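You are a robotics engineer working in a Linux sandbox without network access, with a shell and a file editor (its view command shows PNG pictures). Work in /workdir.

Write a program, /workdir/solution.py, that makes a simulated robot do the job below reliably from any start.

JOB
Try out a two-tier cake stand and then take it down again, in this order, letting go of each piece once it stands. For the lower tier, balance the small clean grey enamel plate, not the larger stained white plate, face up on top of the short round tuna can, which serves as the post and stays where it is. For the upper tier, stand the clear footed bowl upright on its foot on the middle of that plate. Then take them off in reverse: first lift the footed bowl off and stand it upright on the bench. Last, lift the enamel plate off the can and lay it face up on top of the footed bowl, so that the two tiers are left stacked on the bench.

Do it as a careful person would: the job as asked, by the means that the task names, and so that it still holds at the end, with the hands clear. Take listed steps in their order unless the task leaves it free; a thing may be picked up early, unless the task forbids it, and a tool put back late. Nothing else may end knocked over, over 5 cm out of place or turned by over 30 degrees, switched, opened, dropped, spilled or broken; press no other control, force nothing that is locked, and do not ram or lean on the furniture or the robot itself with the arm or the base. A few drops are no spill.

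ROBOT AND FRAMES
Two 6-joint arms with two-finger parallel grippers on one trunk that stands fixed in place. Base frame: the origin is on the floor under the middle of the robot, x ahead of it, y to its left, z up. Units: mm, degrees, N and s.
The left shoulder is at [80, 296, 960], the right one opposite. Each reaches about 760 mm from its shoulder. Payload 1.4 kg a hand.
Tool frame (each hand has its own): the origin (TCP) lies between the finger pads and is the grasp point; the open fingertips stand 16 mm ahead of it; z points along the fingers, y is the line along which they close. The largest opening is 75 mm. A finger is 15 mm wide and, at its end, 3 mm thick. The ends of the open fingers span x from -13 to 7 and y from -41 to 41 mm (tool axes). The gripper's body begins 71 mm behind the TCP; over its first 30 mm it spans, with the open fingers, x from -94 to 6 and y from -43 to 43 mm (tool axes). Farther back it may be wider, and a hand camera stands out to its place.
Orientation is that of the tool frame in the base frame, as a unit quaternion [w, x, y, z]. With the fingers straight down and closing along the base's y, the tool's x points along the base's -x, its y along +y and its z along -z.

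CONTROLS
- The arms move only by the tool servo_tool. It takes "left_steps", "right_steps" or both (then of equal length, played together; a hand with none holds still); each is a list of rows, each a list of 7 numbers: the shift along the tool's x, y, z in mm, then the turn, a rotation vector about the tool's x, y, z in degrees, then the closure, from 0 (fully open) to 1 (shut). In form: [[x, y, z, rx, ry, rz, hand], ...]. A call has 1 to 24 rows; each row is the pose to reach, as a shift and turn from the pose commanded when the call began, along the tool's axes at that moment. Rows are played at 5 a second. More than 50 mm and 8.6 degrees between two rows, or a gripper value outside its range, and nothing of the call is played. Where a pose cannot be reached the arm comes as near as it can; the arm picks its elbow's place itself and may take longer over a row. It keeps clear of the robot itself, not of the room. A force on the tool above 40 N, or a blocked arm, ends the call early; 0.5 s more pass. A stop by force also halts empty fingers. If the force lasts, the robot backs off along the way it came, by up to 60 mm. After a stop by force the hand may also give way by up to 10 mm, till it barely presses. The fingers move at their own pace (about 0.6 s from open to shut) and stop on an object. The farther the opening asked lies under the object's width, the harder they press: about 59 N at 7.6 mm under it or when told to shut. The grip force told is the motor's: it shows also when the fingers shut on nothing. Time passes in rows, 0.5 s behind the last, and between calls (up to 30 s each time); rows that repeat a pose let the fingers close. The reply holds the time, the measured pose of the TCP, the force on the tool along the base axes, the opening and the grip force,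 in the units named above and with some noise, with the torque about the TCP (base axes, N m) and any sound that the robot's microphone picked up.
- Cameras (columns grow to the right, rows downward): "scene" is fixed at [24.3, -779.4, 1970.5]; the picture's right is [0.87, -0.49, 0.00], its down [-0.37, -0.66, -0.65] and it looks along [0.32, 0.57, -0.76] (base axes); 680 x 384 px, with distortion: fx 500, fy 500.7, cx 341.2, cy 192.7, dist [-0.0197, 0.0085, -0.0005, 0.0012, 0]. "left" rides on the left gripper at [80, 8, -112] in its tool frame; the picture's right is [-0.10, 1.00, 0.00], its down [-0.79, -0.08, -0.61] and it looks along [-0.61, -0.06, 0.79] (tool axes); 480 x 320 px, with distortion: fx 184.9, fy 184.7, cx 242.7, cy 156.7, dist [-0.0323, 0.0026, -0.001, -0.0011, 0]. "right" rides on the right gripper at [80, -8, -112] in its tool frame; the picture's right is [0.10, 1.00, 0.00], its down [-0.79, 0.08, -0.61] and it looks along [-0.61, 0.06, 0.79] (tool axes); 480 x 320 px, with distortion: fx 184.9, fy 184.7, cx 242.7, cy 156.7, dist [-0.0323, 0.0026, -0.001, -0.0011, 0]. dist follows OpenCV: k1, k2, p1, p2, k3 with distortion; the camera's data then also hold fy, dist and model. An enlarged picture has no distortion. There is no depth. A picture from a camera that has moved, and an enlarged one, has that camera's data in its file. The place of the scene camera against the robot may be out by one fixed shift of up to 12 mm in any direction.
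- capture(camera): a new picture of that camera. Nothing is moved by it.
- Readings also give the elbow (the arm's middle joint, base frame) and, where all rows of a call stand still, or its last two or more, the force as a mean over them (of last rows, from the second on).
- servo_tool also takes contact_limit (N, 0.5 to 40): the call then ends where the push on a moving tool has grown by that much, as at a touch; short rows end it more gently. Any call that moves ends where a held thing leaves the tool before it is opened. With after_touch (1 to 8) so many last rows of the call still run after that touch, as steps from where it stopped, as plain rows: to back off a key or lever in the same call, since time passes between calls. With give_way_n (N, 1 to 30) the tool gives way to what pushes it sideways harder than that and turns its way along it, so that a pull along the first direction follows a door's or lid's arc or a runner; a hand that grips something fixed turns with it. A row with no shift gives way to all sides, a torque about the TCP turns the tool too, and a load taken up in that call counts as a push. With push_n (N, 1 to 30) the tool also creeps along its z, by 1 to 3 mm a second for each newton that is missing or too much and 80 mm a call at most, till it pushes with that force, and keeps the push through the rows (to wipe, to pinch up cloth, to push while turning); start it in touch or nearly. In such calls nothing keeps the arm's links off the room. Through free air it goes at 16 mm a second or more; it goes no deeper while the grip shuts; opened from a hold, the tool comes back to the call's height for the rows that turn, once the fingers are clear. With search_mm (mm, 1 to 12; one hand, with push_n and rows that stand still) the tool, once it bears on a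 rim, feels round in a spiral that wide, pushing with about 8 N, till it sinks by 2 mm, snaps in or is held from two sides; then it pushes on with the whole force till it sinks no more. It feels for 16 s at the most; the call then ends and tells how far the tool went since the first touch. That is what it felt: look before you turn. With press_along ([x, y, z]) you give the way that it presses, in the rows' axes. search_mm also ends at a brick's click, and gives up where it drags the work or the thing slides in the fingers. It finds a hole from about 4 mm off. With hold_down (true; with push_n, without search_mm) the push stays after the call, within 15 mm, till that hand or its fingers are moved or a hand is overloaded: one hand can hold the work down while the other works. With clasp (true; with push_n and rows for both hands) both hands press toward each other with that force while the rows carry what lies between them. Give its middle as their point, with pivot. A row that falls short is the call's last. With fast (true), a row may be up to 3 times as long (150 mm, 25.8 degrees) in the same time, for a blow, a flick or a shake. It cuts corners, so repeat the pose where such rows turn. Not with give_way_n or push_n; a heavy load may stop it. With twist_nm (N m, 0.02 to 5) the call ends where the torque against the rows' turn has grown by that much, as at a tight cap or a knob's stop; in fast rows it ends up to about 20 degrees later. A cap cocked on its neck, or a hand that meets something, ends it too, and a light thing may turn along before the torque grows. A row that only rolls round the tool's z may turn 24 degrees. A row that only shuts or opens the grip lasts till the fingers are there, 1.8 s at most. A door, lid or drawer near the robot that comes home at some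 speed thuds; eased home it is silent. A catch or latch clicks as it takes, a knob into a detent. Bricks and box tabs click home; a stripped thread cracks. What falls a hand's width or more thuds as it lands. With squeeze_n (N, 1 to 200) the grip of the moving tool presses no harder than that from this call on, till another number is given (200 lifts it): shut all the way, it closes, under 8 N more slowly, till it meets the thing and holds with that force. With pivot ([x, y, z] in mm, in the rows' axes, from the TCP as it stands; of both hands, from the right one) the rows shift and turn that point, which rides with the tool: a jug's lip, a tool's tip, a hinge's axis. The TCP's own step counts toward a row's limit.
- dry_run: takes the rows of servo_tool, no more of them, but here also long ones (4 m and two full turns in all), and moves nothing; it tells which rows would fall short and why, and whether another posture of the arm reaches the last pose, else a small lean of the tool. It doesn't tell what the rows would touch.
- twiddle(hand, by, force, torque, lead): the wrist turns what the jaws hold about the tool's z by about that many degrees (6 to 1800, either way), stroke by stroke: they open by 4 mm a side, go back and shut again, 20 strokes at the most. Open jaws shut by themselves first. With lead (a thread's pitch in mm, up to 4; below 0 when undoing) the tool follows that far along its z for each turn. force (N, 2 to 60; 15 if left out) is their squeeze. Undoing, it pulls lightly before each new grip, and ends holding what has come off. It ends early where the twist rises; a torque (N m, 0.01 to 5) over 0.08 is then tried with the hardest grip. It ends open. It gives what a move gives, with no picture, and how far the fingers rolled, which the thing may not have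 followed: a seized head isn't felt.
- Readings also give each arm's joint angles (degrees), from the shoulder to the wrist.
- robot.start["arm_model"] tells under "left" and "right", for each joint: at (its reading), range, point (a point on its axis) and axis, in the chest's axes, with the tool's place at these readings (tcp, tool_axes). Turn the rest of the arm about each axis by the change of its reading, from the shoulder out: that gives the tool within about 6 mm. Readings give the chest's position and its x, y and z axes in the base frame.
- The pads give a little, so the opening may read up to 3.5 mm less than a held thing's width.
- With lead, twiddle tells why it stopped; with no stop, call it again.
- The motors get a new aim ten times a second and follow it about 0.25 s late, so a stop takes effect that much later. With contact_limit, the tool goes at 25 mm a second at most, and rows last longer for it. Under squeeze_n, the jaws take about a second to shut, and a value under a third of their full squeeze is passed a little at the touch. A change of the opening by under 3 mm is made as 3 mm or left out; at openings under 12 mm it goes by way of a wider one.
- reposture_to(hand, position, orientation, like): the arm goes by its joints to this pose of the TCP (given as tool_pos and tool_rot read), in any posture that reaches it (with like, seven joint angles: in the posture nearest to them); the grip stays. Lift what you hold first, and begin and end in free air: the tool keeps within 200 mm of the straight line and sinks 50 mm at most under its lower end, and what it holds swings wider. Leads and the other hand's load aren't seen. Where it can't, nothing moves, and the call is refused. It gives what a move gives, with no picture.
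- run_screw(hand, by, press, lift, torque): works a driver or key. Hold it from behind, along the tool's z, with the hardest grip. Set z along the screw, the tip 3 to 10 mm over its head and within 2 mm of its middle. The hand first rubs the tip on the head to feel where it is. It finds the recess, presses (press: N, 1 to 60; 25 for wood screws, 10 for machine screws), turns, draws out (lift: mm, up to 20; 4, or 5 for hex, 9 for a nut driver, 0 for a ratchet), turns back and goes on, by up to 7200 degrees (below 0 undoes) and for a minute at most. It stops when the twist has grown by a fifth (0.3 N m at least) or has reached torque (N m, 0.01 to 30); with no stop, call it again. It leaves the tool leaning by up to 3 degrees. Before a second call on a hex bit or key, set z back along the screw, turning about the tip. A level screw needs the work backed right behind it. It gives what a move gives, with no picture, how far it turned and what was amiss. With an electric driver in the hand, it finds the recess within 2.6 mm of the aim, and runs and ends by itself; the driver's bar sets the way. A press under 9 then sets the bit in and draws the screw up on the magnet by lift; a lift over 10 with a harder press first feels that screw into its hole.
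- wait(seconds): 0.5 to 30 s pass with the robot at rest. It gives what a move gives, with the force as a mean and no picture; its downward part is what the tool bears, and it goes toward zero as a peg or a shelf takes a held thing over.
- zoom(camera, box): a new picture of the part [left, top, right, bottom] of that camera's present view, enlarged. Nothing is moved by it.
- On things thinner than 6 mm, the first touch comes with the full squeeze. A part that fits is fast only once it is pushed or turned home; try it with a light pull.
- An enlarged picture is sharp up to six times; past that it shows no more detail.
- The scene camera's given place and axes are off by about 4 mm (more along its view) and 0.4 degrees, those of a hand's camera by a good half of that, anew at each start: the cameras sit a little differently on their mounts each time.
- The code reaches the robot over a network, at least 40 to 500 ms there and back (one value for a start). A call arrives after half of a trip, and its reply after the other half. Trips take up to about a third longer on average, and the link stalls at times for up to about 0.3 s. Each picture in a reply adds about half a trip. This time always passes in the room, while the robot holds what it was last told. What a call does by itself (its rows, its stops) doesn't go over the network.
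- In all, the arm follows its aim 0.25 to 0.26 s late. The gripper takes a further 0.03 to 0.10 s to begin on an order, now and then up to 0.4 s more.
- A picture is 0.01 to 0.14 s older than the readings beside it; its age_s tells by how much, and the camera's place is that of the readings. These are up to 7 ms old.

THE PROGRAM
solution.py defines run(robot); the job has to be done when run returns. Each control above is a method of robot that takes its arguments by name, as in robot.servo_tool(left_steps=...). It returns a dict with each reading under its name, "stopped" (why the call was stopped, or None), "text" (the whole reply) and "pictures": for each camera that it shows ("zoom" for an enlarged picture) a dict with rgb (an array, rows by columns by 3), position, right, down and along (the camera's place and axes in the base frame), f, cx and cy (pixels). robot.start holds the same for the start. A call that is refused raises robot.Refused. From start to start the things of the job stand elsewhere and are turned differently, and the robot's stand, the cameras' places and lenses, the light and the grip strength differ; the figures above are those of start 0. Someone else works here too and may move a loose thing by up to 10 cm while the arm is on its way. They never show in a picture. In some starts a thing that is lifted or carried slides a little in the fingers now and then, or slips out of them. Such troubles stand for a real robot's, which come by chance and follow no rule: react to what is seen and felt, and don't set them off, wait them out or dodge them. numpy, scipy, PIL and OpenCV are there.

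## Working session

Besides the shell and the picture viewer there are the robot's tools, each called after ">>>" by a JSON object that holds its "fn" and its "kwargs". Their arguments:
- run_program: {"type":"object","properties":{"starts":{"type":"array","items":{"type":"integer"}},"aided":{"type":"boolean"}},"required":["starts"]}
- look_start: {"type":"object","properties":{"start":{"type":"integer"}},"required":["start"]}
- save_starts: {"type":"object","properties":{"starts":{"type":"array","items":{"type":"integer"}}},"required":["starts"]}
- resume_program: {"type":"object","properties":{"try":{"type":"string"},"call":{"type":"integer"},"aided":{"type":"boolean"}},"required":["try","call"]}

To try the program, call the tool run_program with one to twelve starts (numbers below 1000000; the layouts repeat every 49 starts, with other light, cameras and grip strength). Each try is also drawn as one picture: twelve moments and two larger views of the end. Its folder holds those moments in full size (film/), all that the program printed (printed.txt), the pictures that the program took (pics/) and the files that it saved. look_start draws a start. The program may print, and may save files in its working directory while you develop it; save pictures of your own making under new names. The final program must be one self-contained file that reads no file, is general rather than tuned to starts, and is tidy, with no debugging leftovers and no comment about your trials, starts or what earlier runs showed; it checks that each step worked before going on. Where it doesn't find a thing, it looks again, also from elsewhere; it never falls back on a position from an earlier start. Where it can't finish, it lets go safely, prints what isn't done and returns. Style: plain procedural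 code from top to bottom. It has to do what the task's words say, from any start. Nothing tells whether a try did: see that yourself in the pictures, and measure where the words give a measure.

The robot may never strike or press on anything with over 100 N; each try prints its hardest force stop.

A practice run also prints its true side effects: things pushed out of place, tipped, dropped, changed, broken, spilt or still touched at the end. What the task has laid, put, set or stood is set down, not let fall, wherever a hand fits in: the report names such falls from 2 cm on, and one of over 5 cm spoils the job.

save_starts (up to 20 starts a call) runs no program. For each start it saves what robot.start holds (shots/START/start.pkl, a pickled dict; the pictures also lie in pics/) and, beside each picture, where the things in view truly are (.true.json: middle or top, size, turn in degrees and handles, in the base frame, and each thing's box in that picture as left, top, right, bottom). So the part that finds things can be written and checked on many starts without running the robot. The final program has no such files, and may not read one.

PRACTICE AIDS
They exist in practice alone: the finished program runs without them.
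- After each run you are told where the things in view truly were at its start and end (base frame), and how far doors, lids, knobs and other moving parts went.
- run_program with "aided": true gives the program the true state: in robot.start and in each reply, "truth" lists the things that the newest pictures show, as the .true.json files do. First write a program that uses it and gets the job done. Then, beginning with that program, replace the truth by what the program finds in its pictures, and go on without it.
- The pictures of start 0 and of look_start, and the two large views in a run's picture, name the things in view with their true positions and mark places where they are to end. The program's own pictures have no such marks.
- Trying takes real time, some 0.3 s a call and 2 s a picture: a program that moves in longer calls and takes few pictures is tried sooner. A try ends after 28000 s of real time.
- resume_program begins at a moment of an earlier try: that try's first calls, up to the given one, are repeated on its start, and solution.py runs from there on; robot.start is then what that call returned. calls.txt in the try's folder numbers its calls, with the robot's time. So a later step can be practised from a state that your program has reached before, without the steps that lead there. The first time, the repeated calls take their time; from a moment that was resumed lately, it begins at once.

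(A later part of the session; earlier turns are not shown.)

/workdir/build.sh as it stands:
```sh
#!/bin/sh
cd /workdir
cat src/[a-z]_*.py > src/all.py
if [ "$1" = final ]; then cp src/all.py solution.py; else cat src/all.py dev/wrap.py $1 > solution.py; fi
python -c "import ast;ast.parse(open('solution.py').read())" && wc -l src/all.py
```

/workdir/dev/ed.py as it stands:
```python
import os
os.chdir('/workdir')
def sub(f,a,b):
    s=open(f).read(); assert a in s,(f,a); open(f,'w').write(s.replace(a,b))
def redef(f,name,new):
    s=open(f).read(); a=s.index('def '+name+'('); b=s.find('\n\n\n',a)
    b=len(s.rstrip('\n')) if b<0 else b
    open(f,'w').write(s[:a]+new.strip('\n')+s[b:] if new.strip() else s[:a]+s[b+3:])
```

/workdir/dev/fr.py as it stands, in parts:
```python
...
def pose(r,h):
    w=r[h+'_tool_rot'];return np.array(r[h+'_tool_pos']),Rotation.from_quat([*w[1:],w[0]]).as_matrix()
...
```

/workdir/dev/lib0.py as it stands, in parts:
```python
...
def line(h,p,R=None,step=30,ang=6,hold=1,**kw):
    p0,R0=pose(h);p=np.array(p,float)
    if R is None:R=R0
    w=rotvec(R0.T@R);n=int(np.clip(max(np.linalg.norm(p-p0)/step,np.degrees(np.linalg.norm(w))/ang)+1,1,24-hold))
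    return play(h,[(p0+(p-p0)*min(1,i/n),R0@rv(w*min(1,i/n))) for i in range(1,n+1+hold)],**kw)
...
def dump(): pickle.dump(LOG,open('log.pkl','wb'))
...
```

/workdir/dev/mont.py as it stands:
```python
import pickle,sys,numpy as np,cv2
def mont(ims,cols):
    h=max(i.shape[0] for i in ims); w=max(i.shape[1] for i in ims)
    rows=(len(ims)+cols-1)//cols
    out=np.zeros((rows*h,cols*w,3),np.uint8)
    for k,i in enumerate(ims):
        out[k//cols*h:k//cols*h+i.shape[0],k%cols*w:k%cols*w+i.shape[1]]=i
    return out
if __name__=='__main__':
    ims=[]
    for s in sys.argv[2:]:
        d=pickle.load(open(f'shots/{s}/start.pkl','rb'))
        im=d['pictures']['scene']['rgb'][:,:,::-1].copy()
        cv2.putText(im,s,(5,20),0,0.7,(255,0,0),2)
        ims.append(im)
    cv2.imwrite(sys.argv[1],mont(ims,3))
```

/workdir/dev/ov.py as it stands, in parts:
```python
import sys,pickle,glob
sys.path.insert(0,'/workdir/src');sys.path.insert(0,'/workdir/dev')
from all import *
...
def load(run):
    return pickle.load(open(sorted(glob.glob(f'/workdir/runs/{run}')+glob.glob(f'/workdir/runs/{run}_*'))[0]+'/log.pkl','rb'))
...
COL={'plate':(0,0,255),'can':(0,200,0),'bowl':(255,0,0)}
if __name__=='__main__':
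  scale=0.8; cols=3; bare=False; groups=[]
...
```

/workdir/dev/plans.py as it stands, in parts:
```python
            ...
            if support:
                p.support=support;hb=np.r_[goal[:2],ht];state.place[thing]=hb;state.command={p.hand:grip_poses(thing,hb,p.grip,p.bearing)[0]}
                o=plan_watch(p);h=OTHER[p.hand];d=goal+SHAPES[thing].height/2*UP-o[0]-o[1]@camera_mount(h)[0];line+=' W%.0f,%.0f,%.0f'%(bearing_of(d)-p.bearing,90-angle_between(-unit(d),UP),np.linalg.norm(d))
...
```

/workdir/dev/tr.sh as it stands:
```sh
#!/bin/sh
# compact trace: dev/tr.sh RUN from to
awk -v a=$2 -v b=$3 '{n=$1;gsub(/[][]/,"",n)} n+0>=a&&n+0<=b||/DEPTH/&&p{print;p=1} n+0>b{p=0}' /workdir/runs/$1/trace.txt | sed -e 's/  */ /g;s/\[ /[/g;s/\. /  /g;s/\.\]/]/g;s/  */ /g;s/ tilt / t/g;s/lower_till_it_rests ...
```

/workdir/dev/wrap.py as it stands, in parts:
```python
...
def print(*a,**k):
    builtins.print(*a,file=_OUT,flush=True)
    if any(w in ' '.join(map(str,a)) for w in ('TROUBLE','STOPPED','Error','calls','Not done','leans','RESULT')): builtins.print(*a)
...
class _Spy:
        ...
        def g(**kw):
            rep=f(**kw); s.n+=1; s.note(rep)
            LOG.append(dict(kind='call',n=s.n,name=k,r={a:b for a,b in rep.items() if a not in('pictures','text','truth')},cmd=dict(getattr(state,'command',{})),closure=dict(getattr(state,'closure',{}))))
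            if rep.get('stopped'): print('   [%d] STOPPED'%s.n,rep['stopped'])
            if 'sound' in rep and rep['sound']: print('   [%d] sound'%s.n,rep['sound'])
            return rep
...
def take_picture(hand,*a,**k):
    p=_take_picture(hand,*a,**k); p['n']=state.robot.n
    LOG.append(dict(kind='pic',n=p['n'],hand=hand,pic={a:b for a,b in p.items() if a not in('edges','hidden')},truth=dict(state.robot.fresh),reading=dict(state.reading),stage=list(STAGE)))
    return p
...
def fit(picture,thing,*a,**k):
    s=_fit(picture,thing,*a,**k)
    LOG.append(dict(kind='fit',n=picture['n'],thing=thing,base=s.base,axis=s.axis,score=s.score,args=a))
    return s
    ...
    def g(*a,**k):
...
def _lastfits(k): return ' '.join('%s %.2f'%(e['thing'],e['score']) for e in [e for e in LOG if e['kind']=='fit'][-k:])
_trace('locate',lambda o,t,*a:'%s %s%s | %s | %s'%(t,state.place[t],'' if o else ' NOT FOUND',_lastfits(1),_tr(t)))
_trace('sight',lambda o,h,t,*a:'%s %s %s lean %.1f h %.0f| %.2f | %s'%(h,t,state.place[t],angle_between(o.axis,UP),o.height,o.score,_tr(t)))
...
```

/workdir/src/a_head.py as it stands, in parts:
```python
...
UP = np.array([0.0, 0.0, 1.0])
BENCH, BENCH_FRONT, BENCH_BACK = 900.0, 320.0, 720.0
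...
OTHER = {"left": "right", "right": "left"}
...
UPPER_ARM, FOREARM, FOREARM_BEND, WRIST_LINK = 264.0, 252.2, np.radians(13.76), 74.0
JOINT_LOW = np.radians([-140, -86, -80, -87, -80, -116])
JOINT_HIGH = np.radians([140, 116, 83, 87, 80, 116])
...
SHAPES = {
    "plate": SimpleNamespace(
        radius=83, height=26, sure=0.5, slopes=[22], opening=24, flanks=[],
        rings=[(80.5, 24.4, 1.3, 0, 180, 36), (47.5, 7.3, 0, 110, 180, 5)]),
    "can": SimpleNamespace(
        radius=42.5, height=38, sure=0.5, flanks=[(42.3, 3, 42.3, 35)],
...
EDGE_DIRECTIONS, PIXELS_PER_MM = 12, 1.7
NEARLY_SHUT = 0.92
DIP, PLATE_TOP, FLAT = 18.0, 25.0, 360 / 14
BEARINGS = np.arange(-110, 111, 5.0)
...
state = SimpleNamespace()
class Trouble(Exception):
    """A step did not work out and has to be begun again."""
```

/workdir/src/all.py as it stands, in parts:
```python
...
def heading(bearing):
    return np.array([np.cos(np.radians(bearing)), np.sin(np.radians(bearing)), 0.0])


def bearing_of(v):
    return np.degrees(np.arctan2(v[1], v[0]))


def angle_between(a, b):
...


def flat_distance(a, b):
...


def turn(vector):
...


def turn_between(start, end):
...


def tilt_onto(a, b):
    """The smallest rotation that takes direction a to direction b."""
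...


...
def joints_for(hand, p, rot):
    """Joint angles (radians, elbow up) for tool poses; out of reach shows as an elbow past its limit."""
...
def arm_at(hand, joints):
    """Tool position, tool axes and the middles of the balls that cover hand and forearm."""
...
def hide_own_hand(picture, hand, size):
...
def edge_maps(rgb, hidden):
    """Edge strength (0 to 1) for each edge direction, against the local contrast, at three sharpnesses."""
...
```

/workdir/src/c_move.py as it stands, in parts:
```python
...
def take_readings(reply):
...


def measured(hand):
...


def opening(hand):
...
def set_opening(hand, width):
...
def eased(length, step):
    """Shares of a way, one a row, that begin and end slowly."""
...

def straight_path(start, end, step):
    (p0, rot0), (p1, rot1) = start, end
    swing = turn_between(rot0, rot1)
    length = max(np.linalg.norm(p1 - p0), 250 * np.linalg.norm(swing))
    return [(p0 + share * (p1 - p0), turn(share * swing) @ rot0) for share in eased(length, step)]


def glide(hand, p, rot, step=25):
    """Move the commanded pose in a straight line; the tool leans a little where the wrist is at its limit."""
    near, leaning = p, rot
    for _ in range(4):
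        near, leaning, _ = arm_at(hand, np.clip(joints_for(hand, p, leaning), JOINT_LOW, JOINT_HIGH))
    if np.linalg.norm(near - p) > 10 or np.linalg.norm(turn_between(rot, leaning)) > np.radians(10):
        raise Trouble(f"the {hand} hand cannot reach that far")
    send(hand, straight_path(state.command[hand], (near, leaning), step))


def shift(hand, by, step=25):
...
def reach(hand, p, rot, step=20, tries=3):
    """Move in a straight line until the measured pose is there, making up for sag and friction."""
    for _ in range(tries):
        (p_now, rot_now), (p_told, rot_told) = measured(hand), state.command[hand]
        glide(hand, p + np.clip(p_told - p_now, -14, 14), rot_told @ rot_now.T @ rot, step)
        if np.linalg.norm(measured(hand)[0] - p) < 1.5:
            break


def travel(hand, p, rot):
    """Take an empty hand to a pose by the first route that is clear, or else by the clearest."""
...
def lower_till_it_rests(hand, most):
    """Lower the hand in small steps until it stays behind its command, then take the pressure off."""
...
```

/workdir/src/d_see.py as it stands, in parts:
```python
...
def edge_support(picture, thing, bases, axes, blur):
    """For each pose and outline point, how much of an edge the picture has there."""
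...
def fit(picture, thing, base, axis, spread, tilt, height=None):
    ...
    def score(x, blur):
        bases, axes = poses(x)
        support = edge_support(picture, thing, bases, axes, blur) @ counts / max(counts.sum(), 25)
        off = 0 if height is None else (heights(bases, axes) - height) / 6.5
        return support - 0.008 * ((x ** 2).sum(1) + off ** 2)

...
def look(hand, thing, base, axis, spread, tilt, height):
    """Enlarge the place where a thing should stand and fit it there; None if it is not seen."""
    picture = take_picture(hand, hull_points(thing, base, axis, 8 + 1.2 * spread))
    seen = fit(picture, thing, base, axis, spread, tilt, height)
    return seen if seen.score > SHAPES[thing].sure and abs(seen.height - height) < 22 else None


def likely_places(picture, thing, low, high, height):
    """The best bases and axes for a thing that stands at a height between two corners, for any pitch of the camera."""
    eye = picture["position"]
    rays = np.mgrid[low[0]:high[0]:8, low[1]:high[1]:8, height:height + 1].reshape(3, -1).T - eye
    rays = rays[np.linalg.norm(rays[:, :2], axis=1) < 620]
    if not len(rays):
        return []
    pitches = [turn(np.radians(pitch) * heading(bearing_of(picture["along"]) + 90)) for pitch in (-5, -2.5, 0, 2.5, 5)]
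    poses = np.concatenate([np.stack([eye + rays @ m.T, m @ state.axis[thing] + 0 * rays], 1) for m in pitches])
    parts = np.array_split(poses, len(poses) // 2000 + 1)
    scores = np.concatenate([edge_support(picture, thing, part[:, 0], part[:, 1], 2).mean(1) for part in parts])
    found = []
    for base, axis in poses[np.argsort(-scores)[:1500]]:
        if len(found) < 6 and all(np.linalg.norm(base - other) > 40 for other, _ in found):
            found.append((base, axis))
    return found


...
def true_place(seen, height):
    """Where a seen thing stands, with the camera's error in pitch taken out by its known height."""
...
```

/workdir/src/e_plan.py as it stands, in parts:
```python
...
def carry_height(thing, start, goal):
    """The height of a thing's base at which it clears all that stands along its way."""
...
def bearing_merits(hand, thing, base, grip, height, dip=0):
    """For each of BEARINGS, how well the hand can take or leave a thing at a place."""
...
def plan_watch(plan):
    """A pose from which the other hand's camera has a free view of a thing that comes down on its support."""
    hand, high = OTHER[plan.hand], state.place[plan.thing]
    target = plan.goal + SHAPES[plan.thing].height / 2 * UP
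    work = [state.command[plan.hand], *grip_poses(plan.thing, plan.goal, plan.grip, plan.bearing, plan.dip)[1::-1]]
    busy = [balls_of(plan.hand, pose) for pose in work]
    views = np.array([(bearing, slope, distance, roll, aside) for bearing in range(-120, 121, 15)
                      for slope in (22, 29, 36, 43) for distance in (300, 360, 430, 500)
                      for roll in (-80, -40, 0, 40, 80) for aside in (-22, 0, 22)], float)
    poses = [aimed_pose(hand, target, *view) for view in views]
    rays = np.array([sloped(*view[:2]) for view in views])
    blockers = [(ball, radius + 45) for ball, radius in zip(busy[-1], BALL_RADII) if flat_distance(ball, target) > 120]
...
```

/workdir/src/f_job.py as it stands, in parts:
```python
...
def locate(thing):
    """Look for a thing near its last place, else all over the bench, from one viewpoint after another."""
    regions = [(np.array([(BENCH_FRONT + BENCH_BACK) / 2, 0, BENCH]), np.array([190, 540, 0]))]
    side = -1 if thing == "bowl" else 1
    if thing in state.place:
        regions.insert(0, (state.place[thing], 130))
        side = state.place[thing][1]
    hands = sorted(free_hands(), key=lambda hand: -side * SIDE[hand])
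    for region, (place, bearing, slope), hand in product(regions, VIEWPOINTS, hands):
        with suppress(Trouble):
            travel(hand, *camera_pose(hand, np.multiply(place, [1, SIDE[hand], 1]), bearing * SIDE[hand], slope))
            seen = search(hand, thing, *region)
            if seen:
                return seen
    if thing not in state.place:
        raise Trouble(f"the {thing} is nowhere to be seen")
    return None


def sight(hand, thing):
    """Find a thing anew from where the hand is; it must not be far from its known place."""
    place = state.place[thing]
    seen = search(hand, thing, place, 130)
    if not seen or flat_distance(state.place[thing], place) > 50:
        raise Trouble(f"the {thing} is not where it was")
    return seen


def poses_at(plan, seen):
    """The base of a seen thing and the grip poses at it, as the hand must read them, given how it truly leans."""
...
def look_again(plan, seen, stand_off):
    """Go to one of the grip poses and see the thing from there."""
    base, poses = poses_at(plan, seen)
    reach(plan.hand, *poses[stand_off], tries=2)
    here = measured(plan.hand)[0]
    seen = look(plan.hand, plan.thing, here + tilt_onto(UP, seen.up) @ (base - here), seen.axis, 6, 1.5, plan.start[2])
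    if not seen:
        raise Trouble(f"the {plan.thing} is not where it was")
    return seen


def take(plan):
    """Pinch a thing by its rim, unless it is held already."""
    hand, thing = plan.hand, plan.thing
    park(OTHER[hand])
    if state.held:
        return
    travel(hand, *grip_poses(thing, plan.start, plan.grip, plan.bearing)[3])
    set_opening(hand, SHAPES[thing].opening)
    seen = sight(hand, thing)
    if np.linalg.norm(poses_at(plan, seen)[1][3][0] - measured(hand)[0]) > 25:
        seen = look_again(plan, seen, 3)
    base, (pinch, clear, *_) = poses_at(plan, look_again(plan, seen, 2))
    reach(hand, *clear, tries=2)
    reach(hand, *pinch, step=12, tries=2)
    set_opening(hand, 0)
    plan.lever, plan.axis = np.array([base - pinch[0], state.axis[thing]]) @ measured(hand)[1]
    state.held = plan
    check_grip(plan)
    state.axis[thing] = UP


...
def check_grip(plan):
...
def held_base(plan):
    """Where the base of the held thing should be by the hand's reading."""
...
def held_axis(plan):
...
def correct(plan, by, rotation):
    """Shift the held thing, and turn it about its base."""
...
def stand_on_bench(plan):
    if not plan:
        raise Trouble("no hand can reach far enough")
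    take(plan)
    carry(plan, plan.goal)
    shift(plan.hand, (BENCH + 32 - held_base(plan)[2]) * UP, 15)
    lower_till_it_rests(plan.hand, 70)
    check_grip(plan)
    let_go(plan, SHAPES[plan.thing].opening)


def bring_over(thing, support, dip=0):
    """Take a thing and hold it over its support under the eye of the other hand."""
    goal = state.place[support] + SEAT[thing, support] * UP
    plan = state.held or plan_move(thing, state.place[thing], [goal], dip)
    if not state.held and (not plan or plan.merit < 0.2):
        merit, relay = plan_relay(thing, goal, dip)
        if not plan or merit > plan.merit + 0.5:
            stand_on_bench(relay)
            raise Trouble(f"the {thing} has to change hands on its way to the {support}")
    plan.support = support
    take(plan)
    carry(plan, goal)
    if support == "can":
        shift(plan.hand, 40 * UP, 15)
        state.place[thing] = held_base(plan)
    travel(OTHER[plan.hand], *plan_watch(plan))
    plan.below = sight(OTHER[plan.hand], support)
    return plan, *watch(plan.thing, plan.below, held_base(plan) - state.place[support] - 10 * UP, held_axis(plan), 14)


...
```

```bash
cd /workdir && python - <<'E'
exec(open('dev/ed.py').read())
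A,C,D,E_,F='src/a_head.py','src/c_move.py','src/d_see.py','src/e_plan.py','src/f_job.py'
sub(A,"[-140, -86, -80, -87, -80, -116]","[-140, -86, -70, -87, -80, -116]")
sub(A,"NEARLY_SHUT = 0.92\n","NEARLY_SHUT, HOVER = 0.92, 45.0\n")
redef(C,'send','''
def within_reach(hand, poses):
    """The nearest poses that the joints allow; the tool leans a little where the wrist is at its limit."""
    points, rots = map(np.array, zip(*poses))
    near, leaning = points, rots
    for _ in range(4):
        near, leaning, _ = arm_at(hand, np.clip(joints_for(hand, points, leaning), JOINT_LOW, JOINT_HIGH))
    if np.linalg.norm(near - points, axis=1).max() > 35 or np.abs(turn_between(rots, leaning)).max() > np.radians(12):
        raise Trouble(f"the {hand} hand cannot reach that far")
    return list(zip(near, leaning))


def send(hand, poses):
    """Command the poses, one a row, and keep track of the commanded pose."""
    poses = within_reach(hand, poses + poses[-1:])
    for first in range(0, len(poses), 24):
        p0, rot0 = state.command[hand]
        part = poses[first:first + 24]
        rows = [[*map(float, rot0.T @ (p - p0)), *map(float, np.degrees(rot0.T @ turn_between(rot0, rot))),
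                 state.closure[hand]] for p, rot in part]
        try:
            reply = take_readings(state.robot.servo_tool(**{hand + "_steps": rows}))
        except state.robot.Refused as refusal:
            raise Trouble(f"a move of the {hand} hand was refused: {refusal}") from None
        state.command[hand] = part[-1]
        if reply["stopped"] or np.linalg.norm(part[-1][0] - measured(hand)[0]) > 45:
            state.command[hand] = measured(hand)
            raise Trouble(f"the {hand} hand was stopped: {reply['stopped'] or 'it fell short'}")
''')
redef(C,'straight_path','')
redef(C,'glide','''
def glide(hand, p, rot, step=25):
    """Move the commanded pose in a straight line."""
    p0, rot0 = state.command[hand]
    swing = turn_between(rot0, rot)
    length = max(np.linalg.norm(p - p0), 250 * np.linalg.norm(swing))
    send(hand, [(p0 + share * (p - p0), turn(share * swing) @ rot0) for share in eased(length, step)])
''')
sub(C,"np.clip(p_told - p_now, -14, 14)","np.clip(p_told - p_now, -14, [14, 14, 30])")
sub(D,"return support - 0.008 * ((x ** 2).sum(1) + off ** 2)","return support - 0.008 * ((x ** 2).sum(1) + 3 * np.log1p(off ** 2 / 3))")
sub(D,"abs(seen.height - height) < 22","abs(seen.height - height) < 28")
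redef(D,'likely_places','''
def likely_places(picture, thing, middle, extent):
    """The best bases and axes for a thing that stands around a place, for any pitch of the camera."""
    eye = picture["position"]
    rays = np.mgrid[-extent[0]:extent[0]:8, -extent[1]:extent[1]:8, :1].reshape(3, -1).T + middle - eye
    rays = rays[np.linalg.norm(rays[:, :2], axis=1) < 620]
    if not len(rays):
        return []
    pitches = turn(np.radians(np.linspace(-7.5, 7.5, 7))[:, None] * heading(bearing_of(picture["along"]) + 90))
    poses = np.concatenate([np.stack([eye + rays @ m.T, m @ state.axis[thing] + 0 * rays], 1) for m in pitches])
    parts = np.array_split(poses, len(poses) // 2000 + 1)
    scores = np.concatenate([edge_support(picture, thing, part[:, 0], part[:, 1], 2).mean(1) for part in parts])
    found = []
    for base, axis in poses[np.argsort(-scores)[:2000]]:
        if len(found) < 6 and all(np.linalg.norm(base - other) > 40 for other, _ in found):
            found.append((base, axis))
    return found
''')
redef(D,'search','''
def search(hand, thing, middle, extent=(130, 130)):
    """Find a thing that stands in a level ellipse around a place, and note where it is."""
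    def inside(seen):
        return (seen and abs(seen.height - height) < 28
                and np.linalg.norm((true_place(seen, height) - middle)[:2] / extent) < 1)

    picture, height, best = take_picture(hand), middle[2], None
    guesses = [fit(picture, thing, *pose, 12, 3, height) for pose in likely_places(picture, thing, middle, extent)]
    guesses = sorted(filter(inside, guesses), key=lambda g: min(flat_distance(g.base, middle), 100) / 1500 - g.score)
    for base, axis, spread in [(guess.base, guess.axis, 11) for guess in guesses[:3]] + [(middle, state.axis[thing], 16)]:
        seen = look(hand, thing, base, axis, spread, 3, height)
        if inside(seen) and (not best or seen.score > best.score):
            best, state.place[thing] = seen, true_place(seen, height)
        if best and best.score > 1.2 * SHAPES[thing].sure:
            break
    return best
''')
sub(E_,"    hand, high = OTHER[plan.hand], state.place[plan.thing]\n","    hand, high = OTHER[plan.hand], plan.hover\n")
sub(F,"regions = [(np.array([(BENCH_FRONT + BENCH_BACK) / 2, 0, BENCH]), np.array([190, 540, 0]))]","regions = [(np.array([495, 0, BENCH]), (190, 700))]")
sub(F,"regions.insert(0, (state.place[thing], 130))","regions.insert(0, (state.place[thing],))")
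sub(F,"search(hand, thing, place, 130)","search(hand, thing, place)")
sub(F,"seen.axis, 6, 1.5, plan.start[2])","seen.axis, 6, 1.5, seen.height)")
sub(F,'''    base, (pinch, clear, *_) = poses_at(plan, look_again(plan, seen, 2))
    reach(hand, *clear, tries=2)
    reach(hand, *pinch, step=12, tries=2)
    set_opening(hand, 0)
    plan.lever, plan.axis = np.array([base - pinch[0], state.axis[thing]]) @ measured(hand)[1]
''','''    base, ((pinch, rot), clear, *_) = poses_at(plan, look_again(plan, seen, 2))
    reach(hand, *clear, tries=2)
    for p in (pinch, pinch + 5 * UP, pinch + 10 * UP):
        reach(hand, p, rot, step=12, tries=2)
        if np.linalg.norm(measured(hand)[0] - p) > 8:
            raise Trouble(f"the {hand} hand does not get to the rim of the {thing}")
        set_opening(hand, 0)
        if opening(hand) < 14:
            break
        set_opening(hand, SHAPES[thing].opening)
    plan.lever, plan.axis = np.array([base - p, state.axis[thing]]) @ measured(hand)[1]
''')
sub(F,'"""Pinch a thing by its rim, unless it is held already."""','"""Pinch a thing by its rim, unless it is held already; fingers that jam half shut are in too deep."""')
redef(F,'carry','''
def hover(plan, height):
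    """Raise or lower the held thing until its base is at a height, however the arm sags."""
    for _ in range(3):
        if abs(height - held_base(plan)[2]) > 6:
            shift(plan.hand, (height - held_base(plan)[2]) * UP, 15)
    state.place[plan.thing] = held_base(plan)
    check_grip(plan)


def carry(plan, goal):
    """Lift the held thing over what stands in the way, with room for it to slide, and take it over a goal."""
    hand, thing = plan.hand, plan.thing
    height = carry_height(thing, np.r_[held_base(plan)[:2], plan.start[2]], goal)
    merits = bearing_merits(hand, thing, goal, plan.grip, height, plan.dip) - 0.001 * np.abs(BEARINGS - plan.bearing)
    if merits.max() < -0.5:
        raise Trouble(f"the {hand} hand cannot take the {thing} that far")
    hover(plan, height + 20)
    if angle_between(held_axis(plan), UP) > 3:
        correct(plan, np.zeros(3), tilt_onto(held_axis(plan), UP))
        hover(plan, height + 20)
    p, rot = state.command[hand]
    lever, swing = rot @ plan.lever, np.radians(BEARINGS[np.argmax(merits)] - plan.bearing)
    way = (goal - p - lever) * [1, 1, 0]
    shares = eased(np.linalg.norm(way) + 150 * abs(swing), 28)
    send(hand, [(p + lever + s * way - turn(s * swing * UP) @ lever, turn(s * swing * UP) @ rot) for s in shares])
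    plan.goal, plan.bearing, state.place[thing] = goal, plan.bearing + np.degrees(swing), held_base(plan)
    check_grip(plan)
''')
sub(F,'''    shift(plan.hand, (BENCH + 32 - held_base(plan)[2]) * UP, 15)
    lower_till_it_rests(plan.hand, 70)
''','''    hover(plan, BENCH + HOVER)
    lower_till_it_rests(plan.hand, 90)
''')
sub(F,'''    plan.support = support
    take(plan)
    carry(plan, goal)
    if support == "can":
        shift(plan.hand, 40 * UP, 15)
        state.place[thing] = held_base(plan)
    travel(OTHER[plan.hand], *plan_watch(plan))
    plan.below = sight(OTHER[plan.hand], support)
''','''    plan.support, plan.hover = support, state.place[support] + (SHAPES[support].height + HOVER) * UP
    take(plan)
    carry(plan, goal)
    hover(plan, plan.hover[2] + 80 * (support == "can"))
    travel(OTHER[plan.hand], *plan_watch(plan))
    plan.below = sight(OTHER[plan.hand], support)
    hover(plan, plan.hover[2])
''')
sub(F,'"""Take a thing and hold it over its support under the eye of the other hand."""','"""Take a thing and hold it over its support under the eye of the other hand; a low plate would hide the can."""')
sub('dev/wrap.py',"'' if o else ' NOT FOUND',_lastfits(1)","' h%.0f %.2f'%(o.height,o.score) if o else ' NOT FOUND',_lastfits(1)")
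sub('dev/plans.py',"p.support=support;hb=np.r_[goal[:2],ht];","p.support=support;p.hover=state.place[support]+(SHAPES[support].height+HOVER)*UP;hb=p.hover+80*(support=='can')*UP;")
E
./build.sh; python dev/plans.py 20 23 46 47
```

```text
1152 src/all.py
20|l-1 22 1.5 W55,36,360|r-1 30 1.1 W-90,22,300|r-1 30 1.2 y-300|r-1 22 1.3 W-105,36,300
23|l+1 22 1.5 W65,29,300|(None)RELAY r 1.5 y-90|l+1 22 0.9 W50,22,300|l+1 22 1.1 y-90|l-1 22 1.5 W115,36,300
46|r+1 22 1.5 W-95,29,300|(-0.5)RELAY r 1.5 y-120|l+1 22 0.5 W45,22,300|l+1 22 1.0 y270|l+1 22 1.3 W110,36,300
47|l-1 22 1.5 W65,29,300|(None)RELAY r 1.5 y-90|l+1 22 0.9 W50,22,300|l+1 22 1.1 y-90|l-1 22 1.5 W115,36,300
```

```bash
cd /workdir && python - <<'E'
exec(open('dev/ed.py').read())
sub('src/f_job.py','''p) > 8:
            raise''','''p) > 8:
            glide(hand, *clear, 12)
            raise''')
E
./build.sh
```

```text
1153 src/all.py
```

>>> {"fn": "run_program", "kwargs": {"starts": [35,47,23,20,12], "aided": true}}

```text
start 35: the program ran to its end; ended at 677 s after 397 calls; force stops 0; side effects: none; picture: runs/038_start35/film.png
truly, at the start (base frame, mm): enamel plate middle [532.0, 366.0, 913.0], turned -80.0 degrees; can of tuna middle [625.0, 114.0, 919.0], turned 112.0 degrees; footed trifle bowl middle [517.0, -158.0, 978.0], turned -129.0 degrees; tiled bench top [810.0, 170.0, 900.0], turned -90.0 degrees; cutlery drawer middle [636.0, -155.0, 746.0], slid to 0.1 (shut 0.0, open 380.0); towel drawer middle [636.0, 495.0, 746.0], slid to 0.0 (shut 0.0, open 380.0)
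truly, at the end (base frame, mm): enamel plate middle [494.0, -72.0, 1036.0], turned -137.0 degrees; can of tuna middle [625.0, 114.0, 919.0], turned 112.0 degrees; footed trifle bowl middle [494.0, -74.0, 978.0], turned -153.0 degrees; tiled bench top [810.0, 170.0, 900.0], turned -90.0 degrees
truly, parts that move: cutlery drawer slides from 0 (shut) to 380 (open) mm: 0.1 at the start, 0.1 to 0.1 on the way, 0.1 at the end; towel drawer slides from 0 (shut) to 380 (open) mm: 0 at the start, 0 to 0 on the way, 0 at the end; kitchen scale tare button slides from 0 (shut) to 2 (open) mm: -0 at the start, -0 to -0 on the way, -0 at the end
[115] TROUBLE in bowl_on_plate : the bowl has to change hands on its way to the plate
calls 397 time 677.2 cpu 154

start 47: the program ran to its end; ended at 1032 s after 462 calls; force stops 0; side effects: none; picture: runs/038_start47/film.png
truly, at the start (base frame, mm): enamel plate middle [463.0, 290.0, 913.0], turned -111.0 degrees; can of tuna middle [572.0, 111.0, 919.0], turned -59.0 degrees; footed trifle bowl middle [494.0, -169.0, 978.0], turned -60.0 degrees; tiled bench top [760.0, 120.0, 900.0], turned -90.0 degrees; cutlery drawer middle [586.0, -205.0, 746.0], slid to 0.1 (shut 0.0, open 380.0); towel drawer middle [586.0, 445.0, 746.0], slid to 0.0 (shut 0.0, open 380.0); mug middle [700.0, 420.0, 947.0], turned -120.0 degrees; mug middle [710.0, -180.0, 947.0], turned 110.0 degrees; cereal bowl middle [720.0, 200.0, 934.0], turned -90.0 degrees
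truly, at the end (base frame, mm): enamel plate middle [500.0, -304.0, 913.0], turned 107.0 degrees; can of tuna middle [572.0, 111.0, 919.0], turned -59.0 degrees; footed trifle bowl middle [501.0, -93.0, 978.0], turned -44.0 degrees; tiled bench top [760.0, 120.0, 900.0], turned -90.0 degrees
truly, parts that move: cutlery drawer slides from 0 (shut) to 380 (open) mm: 0.1 at the start, 0.1 to 0.1 on the way, 0.1 at the end; towel drawer slides from 0 (shut) to 380 (open) mm: 0 at the start, 0 to 0 on the way, 0 at the end; kitchen scale tare button slides from 0 (shut) to 2 (open) mm: -0 at the start, -0 to -0 on the way, -0 at the end; kettle lid turns from 0 (shut) to 82 (open) degrees: -0 at the start, -0 to -0 on the way, -0 at the end
[98] TROUBLE in bowl_on_plate : the bowl has to change hands on its way to the plate
[204] TROUBLE in plate_on_bowl/take/look_again : the plate is not where it was
[226] TROUBLE in plate_on_bowl/take/look_again : the plate is not where it was
[300] TROUBLE in plate_on_bowl/sight : the bowl is not where it was
[319] TROUBLE in plate_on_bowl/sight : the bowl is not where it was
[338] TROUBLE in plate_on_bowl/sight : the bowl is not where it was
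[397] TROUBLE in plate_on_bowl/sight : the bowl is not where it was
[416] TROUBLE in plate_on_bowl/sight : the bowl is not where it was
[435] TROUBLE in plate_on_bowl/sight : the bowl is not where it was
Not done: the plate on the bowl
calls 462 time 1031.3 cpu 222

start 23: the program ran to its end; ended at 634 s after 347 calls; force stops 0; side effects: none; picture: runs/038_start23/film.png
truly, at the start (base frame, mm): enamel plate middle [552.0, 297.0, 913.0], turned 41.0 degrees; can of tuna middle [555.0, 107.0, 919.0], turned -180.0 degrees; footed trifle bowl middle [526.0, -165.0, 978.0], turned -87.0 degrees; tiled bench top [810.0, 170.0, 900.0], turned -90.0 degrees; cutlery drawer middle [636.0, -155.0, 746.0], slid to 0.1 (shut 0.0, open 380.0); towel drawer middle [636.0, 495.0, 746.0], slid to 0.0 (shut 0.0, open 380.0)
truly, at the end (base frame, mm): enamel plate middle [505.0, -103.0, 1034.0], turned 19.0 degrees; can of tuna middle [555.0, 107.0, 919.0], turned 180.0 degrees; footed trifle bowl middle [505.0, -105.0, 978.0], turned -56.0 degrees; tiled bench top [810.0, 170.0, 900.0], turned -90.0 degrees
truly, parts that move: cutlery drawer slides from 0 (shut) to 380 (open) mm: 0.1 at the start, 0.1 to 0.1 on the way, 0.1 at the end; towel drawer slides from 0 (shut) to 380 (open) mm: 0 at the start, 0 to 0 on the way, 0 at the end; kitchen scale tare button slides from 0 (shut) to 2 (open) mm: -0 at the start, -0 to -0 on the way, -0 at the end; kettle lid turns from 0 (shut) to 82 (open) degrees: -0 at the start, -0 to -0 on the way, -0 at the end
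[103] TROUBLE in bowl_on_plate : the bowl has to change hands on its way to the plate
calls 347 time 633.8 cpu 122

start 20: the program ran to its end; ended at 568 s after 295 calls; force stops 0; side effects: none; picture: runs/038_start20/film.png
truly, at the start (base frame, mm): enamel plate middle [457.0, 87.0, 913.0], turned 99.0 degrees; can of tuna middle [537.0, -102.0, 919.0], turned 99.0 degrees; footed trifle bowl middle [403.0, -292.0, 978.0], turned 164.0 degrees; tiled bench top [710.0, -30.0, 900.0], turned -90.0 degrees; mug middle [650.0, 270.0, 947.0], turned -120.0 degrees; towel drawer middle [536.0, 295.0, 746.0], slid to 0.0 (shut 0.0, open 380.0); cutlery drawer middle [536.0, -355.0, 746.0], slid to 0.1 (shut 0.0, open 380.0); toaster browning dial middle [682.0, 500.0, 938.0], turned to 100.0 degrees (shut 0.0, open 250.0)
truly, at the end (base frame, mm): enamel plate middle [463.0, 102.0, 1037.0], turned 123.0 degrees; can of tuna middle [537.0, -102.0, 919.0], turned 99.0 degrees; footed trifle bowl middle [463.0, 104.0, 978.0], turned 162.0 degrees; tiled bench top [710.0, -30.0, 900.0], turned -90.0 degrees
truly, parts that move: towel drawer slides from 0 (shut) to 380 (open) mm: 0 at the start, 0 to 0 on the way, 0 at the end; cutlery drawer slides from 0 (shut) to 380 (open) mm: 0.1 at the start, 0.1 to 0.1 on the way, 0.1 at the end; toaster browning dial turns from 0 (shut) to 250 (open) degrees: 100 at the start, 100 to 100 on the way, 100 at the end; kitchen scale tare button slides from 0 (shut) to 2 (open) mm: -0 at the start, -0 to -0 on the way, -0 at the end; kettle lid turns from 0 (shut) to 82 (open) degrees: -0 at the start, -0 to -0 on the way, -0 at the end
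calls 295 time 568.2 cpu 100

start 12: the program ran to its end; ended at 442 s after 288 calls; force stops 0; side effects: none; picture: runs/038_start12/film.png
truly, at the start (base frame, mm): enamel plate middle [501.0, 186.0, 913.0], turned -23.0 degrees; can of tuna middle [578.0, 12.0, 919.0], turned 85.0 degrees; footed trifle bowl middle [473.0, -245.0, 978.0], turned -100.0 degrees; tiled bench top [760.0, 20.0, 900.0], turned -90.0 degrees; towel drawer middle [586.0, 345.0, 746.0], slid to 0.0 (shut 0.0, open 380.0); cutlery drawer middle [586.0, -305.0, 746.0], slid to 0.1 (shut 0.0, open 380.0); mug middle [700.0, 320.0, 947.0], turned -120.0 degrees; mug middle [710.0, -280.0, 947.0], turned 110.0 degrees
truly, at the end (base frame, mm): enamel plate middle [511.0, 200.0, 1038.0], turned -38.0 degrees; can of tuna middle [578.0, 12.0, 919.0], turned 85.0 degrees; footed trifle bowl middle [512.0, 199.0, 978.0], turned -93.0 degrees; tiled bench top [760.0, 20.0, 900.0], turned -90.0 degrees
truly, parts that move: towel drawer slides from 0 (shut) to 380 (open) mm: 0 at the start, 0 to 0 on the way, 0 at the end; cutlery drawer slides from 0 (shut) to 380 (open) mm: 0.1 at the start, 0.1 to 0.1 on the way, 0.1 at the end; toaster browning dial turns from 0 (shut) to 250 (open) degrees: 100 at the start, 100 to 100 on the way, 100 at the end; kitchen scale tare button slides from 0 (shut) to 2 (open) mm: -0 at the start, -0 to -0 on the way, -0 at the end; kettle lid turns from 0 (shut) to 82 (open) degrees: -0 at the start, -0 to -0 on the way, -0 at the end; toaster cancel button slides from 0 (shut) to 2 (open) mm: -0 at the start, -0 to -0 on the way, -0 at the end; toaster lever slides from 0 (shut) to 76 (open) mm: -0 at the start, -0 to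 -0 on the way, -0 at the end
calls 288 time 441.6 cpu 102
```

```bash
cd /workdir && python dev/res.py 038; dev/tr.sh 038_start47 190 320; python dev/ov.py c4 s0.65 038_start47 201 204 226 296 297 298 299 300
```

```text
038_start12 
  [19] plate l-1/22 w3.6 w3.6 true(4,2,38)t0 e(-0,-2,0) 
  [71] bowl r-1/22 w8.1 w7.9 true(-0,-2,15)t1 e(1,1,1) true(-1,-2,15)t1 e(1,1,2) 
  [118] bowl l1/22 w8.5 w8.1 bench t8 
  [159] plate l1/22 w3.5 w3.5 D144.9@-10(124,t15) D144.1@-1(123,t14) D142.0@-19(119,t14) D146.1@-7(125,t14) true(-2,1,126)t3 e(6,-3,-4)
038_start20 
  [10] plate l-1/22 w3.4 w3.3 true(6,2,38)t0 e(-2,-1,2) 
  [59] bowl r-1/30 w7.4 w7.3 true(1,-0,15)t0 e(1,0,1) true(1,-1,15)t0 e(-1,0,3) 
  [112] bowl r-1/30 w6.6 w6.5 bench t2 
  [163] plate r1/22 w3.9 w3.9 D145.7@45(124,t13) D144.3@54(122,t15) D143.7@36(123,t13) D145.4@46(125,t15) true(-0,-3,125)t4 e(6,6,-2)
038_start23 
  [13] plate l1/22 w3.6 w3.6 true(-0,-0,38)t0 e(-1,-0,0) 
  [64] bowl r1/50 w5.6 w5.2 ![103]bowl_on_plate 
  [110] bowl l1/22 w9.4 w9.2 true(1,1,15)t1 e(0,-1,1) true(0,0,15)t1 e(3,-2,0) 
  [152] bowl l1/22 w8.1 w7.2 bench t1 
  [203] plate l-1/22 w3.8 w3.6 D145.5@-40(122,t13) D148.3@-31(125,t14) D145.4@-49(122,t13) D148.3@-32(124,t15) true(-0,4,122)t7 e(7,-6,-1)
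038_start35 
  [15] plate l1/22 w3.6 w3.6 true(-2,-0,38)t0 e(0,-0,1) 
  [71] bowl r-1/50 w3.4 w3.4 ![115]bowl_on_plate 
  [130] bowl l-1/22 w7.0 w6.0 true(5,-3,15)t8 e(2,-2,1) true(4,-4,15)t8 e(3,-0,0) 
  [204] bowl l-1/22 w6.8 w6.5 bench t2 
  [260] plate l-1/22 w3.6 w3.4 D141.8@-40(120,t15) D145.4@-31(124,t14) D146.2@-49(123,t13) D146.8@-52(125,t14) true(-0,3,124)t5 e(7,-2,-2)
038_start47 
  [14] plate l-1/22 w4.2 w4.2 true(-0,0,38)t0 e(0,-1,1) 
  [63] bowl r-1/50 w2.6 w2.6 ![98]bowl_on_plate 
  [105] bowl l1/22 w7.0 w7.0 true(1,1,15)t1 e(1,-2,2) true(1,0,15)t1 e(2,-1,1) 
  [148] bowl l1/22 w8.6 w8.4 bench t1 
  [193] plate l1/22 ![204]look_again 
  [212] plate l1/22 ![226]look_again 
  [273] plate r-1/22 w3.7 w3.7 ![300]sight w3.7 w3.7 ![319]sight w3.7 w3.7 ![338]sight w3.7 w3.7 
  [371] plate r1/22 w4.2 w4.2 ![397]sight w4.2 w4.2 ![416]sight w4.2 w4.2 ![435]sight w4.2 w4.2
[190] locate bowl [495.3 -73.3 900 ] h899 0.55 b.55 | bowl c[501 -93 978] t0 z900.0
[193] locate plate [574.4 95.6 938 ] h937 0.77 p.77 | plate c[577 108 951] t0 z938.0
[193] plan_move plate left side 1 slope 22 bearing -25.0 merit 1.53
[201] sight left plate [601 101.3 938 ] lean 5.0 h 958| 0.58 | plate c[577 108 951] t0 z938.0
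[204] TROUBLE in plate_on_bowl/take/look_again : the plate is not where it was
[209] locate bowl [495.1 -73.6 900 ] h899 0.55 b.55 | bowl c[501 -93 978] t0 z900.0
[212] locate plate [575.4 95.8 938 ] h935 0.73 p.73 | plate c[577 108 951] t0 z938.0
[212] plan_move plate left side 1 slope 22 bearing -25.0 merit 1.53
[220] sight left plate [605.4 99.7 938 ] lean 5.1 h 953| 0.56 | plate c[577 108 951] t0 z938.0
[223] look_again 0.51 lean 5.5 h 946
[226] TROUBLE in plate_on_bowl/take/look_again : the plate is not where it was
[231] locate bowl [493.4 -74.8 900 ] h900 0.52 b.52 | bowl c[501 -93 978] t0 z900.0
[273] locate plate [443.1 155.4 900 ] h885 0.87 p.87 | plate c[458 153 919] t8 z894.0
[273] plan_move plate right side -1 slope 22 bearing 35.0 merit 1.51
[279] sight right plate [441 155.5 900 ] lean 8.9 h 900| 0.82 | plate c[458 153 919] t8 z894.0
[282] look_again 0.75 lean 8.6 h 898
[287] take w 3.7
[292] carry w 3.7 bearing 30
[293] plan_watch left bearing -75 slope 36 dist 300
[300] TROUBLE in plate_on_bowl/sight : the bowl is not where it was
[307] locate bowl [488.9 -96.2 900 ] h902 0.51 b.51 | bowl c[501 -93 978] t0 z900.0
[308] take w 3.7
[310] carry w 3.7 bearing 25
[312] plan_watch left bearing -90 slope 36 dist 300
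[319] TROUBLE in plate_on_bowl/sight : the bowl is not where it was
```

View /workdir/view/z.png

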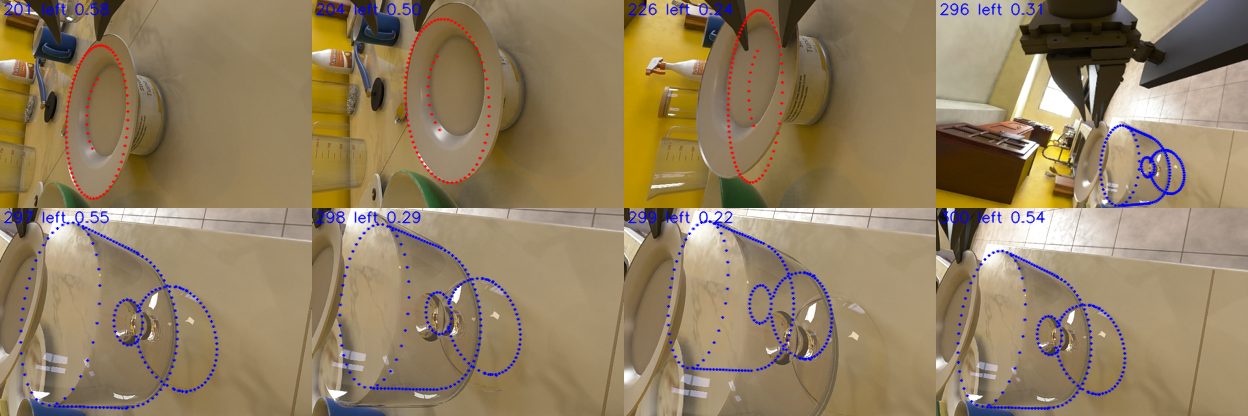

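```bash
cd /workdir && cat > dev/refit.py <<'E'
import sys
sys.path.insert(0,'/workdir/dev')
from ov import *
import all as A
np.set_printoptions(precision=0,suppress=True,linewidth=220)
def prep(e):
    pic=dict(e['pic']); state.reading=e['reading']; hide_own_hand(pic,e['hand'],pic['rgb'].shape[:2])
    pic['edges']=edge_maps(pic['rgb'],pic['hidden']); return pic
def desc(s,e):
    t=e['truth'].get(s.thing)
    r=np.linalg.norm(np.r_[t['centre'][:2],t['centre'][2]-SHAPES[s.thing].height/2]-s.eye) if t else 0
    return '%.2f h%.0f l%.1f r%+.0f'%(s.score,s.height,angle_between(s.axis,UP),np.linalg.norm(s.base-s.eye)-r)
if __name__=='__main__':
  L=load(sys.argv[1])
  for e in L:
    if e['kind']=='pic' and str(e['n']) in sys.argv[2:]:
        pic=prep(e)
        for f in L:
            if f['kind']=='fit' and f['n']==e['n']:
                b,ax,sp,ti,h=f['args']
                s=fit(pic,f['thing'],*f['args']); s2=fit(pic,f['thing'],s.base,s.axis,2*sp,1.5*ti,h); s3=fit(pic,f['thing'],b,ax,2*sp,2*ti,h)
                print(e['n'],f['thing'],'guess lean %.1f'%angle_between(ax,UP),sp,'|',desc(s,e),'|',desc(s2,e),'|',desc(s3,e))
E
python dev/refit.py 038_start47 197 198 199 200 201 204 217 218 219 220 223 297 300 316 394; grep -E "sight|look_again" runs/038_start47/trace.txt | cut -c1-90 | head -24
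```

```text
197 plate guess lean 2.5 12 | 0.50 h942 l5.1 r+31 | 0.75 h964 l9.1 r-4 | 0.75 h964 l9.1 r-4
197 plate guess lean 7.5 12 | 0.52 h923 l6.0 r+133 | 0.53 h919 l5.5 r+136 | 0.53 h919 l5.5 r+136
197 plate guess lean 7.5 12 | 0.34 h926 l9.5 r+119 | 0.36 h939 l9.1 r+98 | 0.36 h940 l8.6 r+100
197 plate guess lean 2.5 12 | 0.47 h942 l4.3 r+80 | 0.47 h939 l4.6 r+84 | 0.47 h940 l4.3 r+81
197 plate guess lean 0.0 12 | 0.37 h933 l1.7 r+80 | 0.53 h941 l7.2 r+30 | 0.52 h942 l7.1 r+31
197 plate guess lean 7.5 12 | 0.37 h940 l7.4 r+103 | 0.39 h939 l7.7 r+104 | 0.36 h940 l8.6 r+99
198 plate guess lean 5.1 11 | 0.51 h943 l5.8 r+30 | 0.74 h961 l9.8 r-4 | 0.74 h961 l9.8 r-4
199 plate guess lean 4.3 11 | 0.39 h945 l4.3 r+76 | 0.48 h927 l7.1 r+131 | 0.48 h927 l7.1 r+131
200 plate guess lean 1.7 11 | 0.38 h936 l2.3 r+65 | 0.55 h942 l6.1 r+31 | 0.55 h941 l6.1 r+31
201 plate guess lean 0.0 16 | 0.58 h958 l5.0 r+19 | 0.81 h967 l8.9 r-7 | 0.81 h968 l8.9 r-7
204 plate guess lean 5.0 6 | 0.50 h953 l5.1 r+18 | 0.50 h947 l5.0 r+24 | 0.80 h967 l9.1 r-11
217 plate guess lean 4.9 11 | 0.53 h942 l5.6 r+31 | 0.82 h968 l9.0 r-7 | 0.73 h962 l9.1 r-5
218 plate guess lean 4.1 11 | 0.40 h942 l5.3 r+85 | 0.47 h925 l6.8 r+131 | 0.47 h925 l6.8 r+131
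219 plate guess lean 1.4 11 | 0.50 h940 l6.0 r+32 | 0.73 h958 l9.1 r-1 | 0.51 h943 l7.0 r+30
220 plate guess lean 0.0 16 | 0.56 h953 l5.1 r+22 | 0.82 h967 l8.9 r-7 | 0.82 h967 l8.9 r-7
223 plate guess lean 5.1 6 | 0.51 h946 l5.5 r+24 | 0.51 h946 l5.5 r+24 | 0.80 h967 l9.1 r-10
297 bowl guess lean 7.8 11 | 0.55 h933 l10.5 r-19 | 0.55 h933 l10.5 r-19 | 0.55 h933 l10.5 r-19
300 bowl guess lean 0.0 16 | 0.54 h932 l10.3 r-18 | 0.54 h932 l10.4 r-18 | 0.54 h932 l10.4 r-18
316 bowl guess lean 7.7 11 | 0.23 h900 l8.3 r+5 | 0.23 h901 l8.4 r+5 | 0.23 h900 l8.3 r+5
394 bowl guess lean 6.7 11 | 0.27 h903 l10.9 r+38 | 0.38 h906 l11.4 r+9 | 0.36 h903 l10.6 r+10
[19] sight left plate [467.  307.6 900. ] lean 11.9 h 876| 0.82 | plate c[463. 290. 913.] 
[22] look_again 0.73 lean 11.8 h 877
[34] sight right can [570.6 104.4 900. ] lean 5.9 h 898| 0.72 | can c[572. 111. 919.] t0 z
[68] sight right bowl [ 495.2 -168.8  900. ] lean 4.0 h 899| 0.56 | bowl c[ 494. -169.  97
[71] look_again 0.62 lean 4.0 h 901
[110] sight left bowl [505.6 -84.6 900. ] lean 7.5 h 901| 0.52 | bowl c[496. -93. 978.] t0
[113] look_again 0.55 lean 7.3 h 904
[116] look_again 0.48 lean 8.3 h 908
[129] sight right plate [559.2 116.3 938. ] lean 3.8 h 941| 0.64 | plate c[572. 111. 951.]
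[152] sight left bowl [589.3 128.9 952. ] lean 9.4 h 945| 0.56 | bowl c[ 573.  111. 1031.]
[155] look_again 0.56 lean 10.3 h 957
[201] sight left plate [601.  101.3 938. ] lean 5.0 h 958| 0.58 | plate c[577. 108. 951.] 
[204] TROUBLE in plate_on_bowl/take/look_again : the plate is not where it was
[220] sight left plate [605.4  99.7 938. ] lean 5.1 h 953| 0.56 | plate c[577. 108. 951.] 
[223] look_again 0.51 lean 5.5 h 946
[226] TROUBLE in plate_on_bowl/take/look_again : the plate is not where it was
[279] sight right plate [441.  155.5 900. ] lean 8.9 h 900| 0.82 | plate c[458. 153. 919.]
[282] look_again 0.75 lean 8.6 h 898
[300] TROUBLE in plate_on_bowl/sight : the bowl is not where it was
[319] TROUBLE in plate_on_bowl/sight : the bowl is not where it was
[338] TROUBLE in plate_on_bowl/sight : the bowl is not where it was
[375] sight right plate [ 482.9 -343.7  900. ] lean 5.2 h 899| 0.84 | plate c[ 496. -341. 
[377] look_again 0.80 lean 5.5 h 897
[380] look_again 0.82 lean 4.7 h 902
```

```bash
cd /workdir && cat > dev/bench1.py <<'E'
import sys,glob
sys.path.insert(0,'/workdir/dev')
from refit import *
from multiprocessing import Pool
def one(d):
    L=pickle.load(open(d+'/log.pkl','rb'));out=[]
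    for e in L:
        if e['kind']=='pic' and 'dist' not in e['pic']:
            fs=[f for f in L if f['kind']=='fit' and f['n']==e['n'] and len(f['args'])==5 and f['args'][3]==3]
            if not fs or fs[0]['thing'] not in e['truth']: continue
            f=fs[0];pic=prep(e);b,ax,sp,ti,h=f['args'];t=e['truth'][f['thing']]
            if t['tilt']>3: continue
            row=[d.split('/')[-1],e['n'],f['thing']]
            for s in (fit(pic,f['thing'],b,ax,sp,ti,h),fit(pic,f['thing'],b,ax,20,5,h)):
                tb=np.r_[t['centre'][:2],t['centre'][2]-SHAPES[s.thing].height/2]
                row+=[s.score,s.height-tb[2],angle_between(s.axis,UP),np.linalg.norm(s.base-s.eye)-np.linalg.norm(tb-s.eye),flat_distance(true_place(s,tb[2]),tb)]
            out.append(row)
    return out
if __name__=='__main__':
    ds=[d for p in sys.argv[1:] for d in sorted(glob.glob(f'/workdir/runs/{p}*'))]
    R=sum(Pool(2).map(one,ds,1),[]);pickle.dump(R,open('/workdir/dev/b1.pkl','wb'));print(len(R))
E
OMP_NUM_THREADS=1 OPENBLAS_NUM_THREADS=1 timeout 570 python dev/bench1.py 033 034 035 038 && python - <<'E'
import pickle,numpy as np
R=pickle.load(open('/workdir/dev/b1.pkl','rb'))
np.set_printoptions(precision=2,suppress=True,linewidth=200)
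for th,sure in (('plate',.5),('can',.5),('bowl',.37)):
    r=[x for x in R if x[2]==th];v=np.array([x[3:] for x in r])
    for k,n in ((0,'narrow'),(5,'wide')):
        good=(abs(v[:,k+3])<22)&(v[:,k+4]<35)&(v[:,k]>.8*sure)
        print(th,n,good.sum(),'of',len(v),'good',np.sort(v[good,k])[:8],'bad',np.sort(v[~good,k])[::-1][:10])
    print('  dh/lean',[(round(a),round(b)) for a,b in v[good&(abs(v[:,6])>12)][:,6:8]][:25])
    print('  differ',[(x[0][4:],x[1],round(x[3],2),round(x[8],2),round(x[11])) for x in r if x[3]>sure and abs(x[6]-x[11])>5][:12])
E
```

```text
multiprocessing.pool.RemoteTraceback: 
"""
Traceback (most recent call last):
  File "/workdir/dev/bench1.py", line 14, in one
    for s in (fit(pic,f['thing'],b,ax,sp,ti,h),fit(pic,f['thing'],b,ax,20,5,h)):
              ~~~^^^^^^^^^^^^^^^^^^^^^^^^^^^^^
  File "/workdir/src/all.py", line 537, in fit
    return SimpleNamespace(thing=thing, hand=picture["hand"], eye=picture["position"], base=bases[0], axis=axes[0],
                                             ~~~~~~~^^^^^^^^
KeyError: 'hand'
"""

The above exception was the direct cause of the following exception:

Traceback (most recent call last):
  File "/workdir/dev/bench1.py", line 21, in <module>
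    R=sum(Pool(2).map(one,ds,1),[]);pickle.dump(R,open('/workdir/dev/b1.pkl','wb'));print(len(R))
          ~~~~~~~~~~~^^^^^^^^^^
KeyError: 'hand'
```

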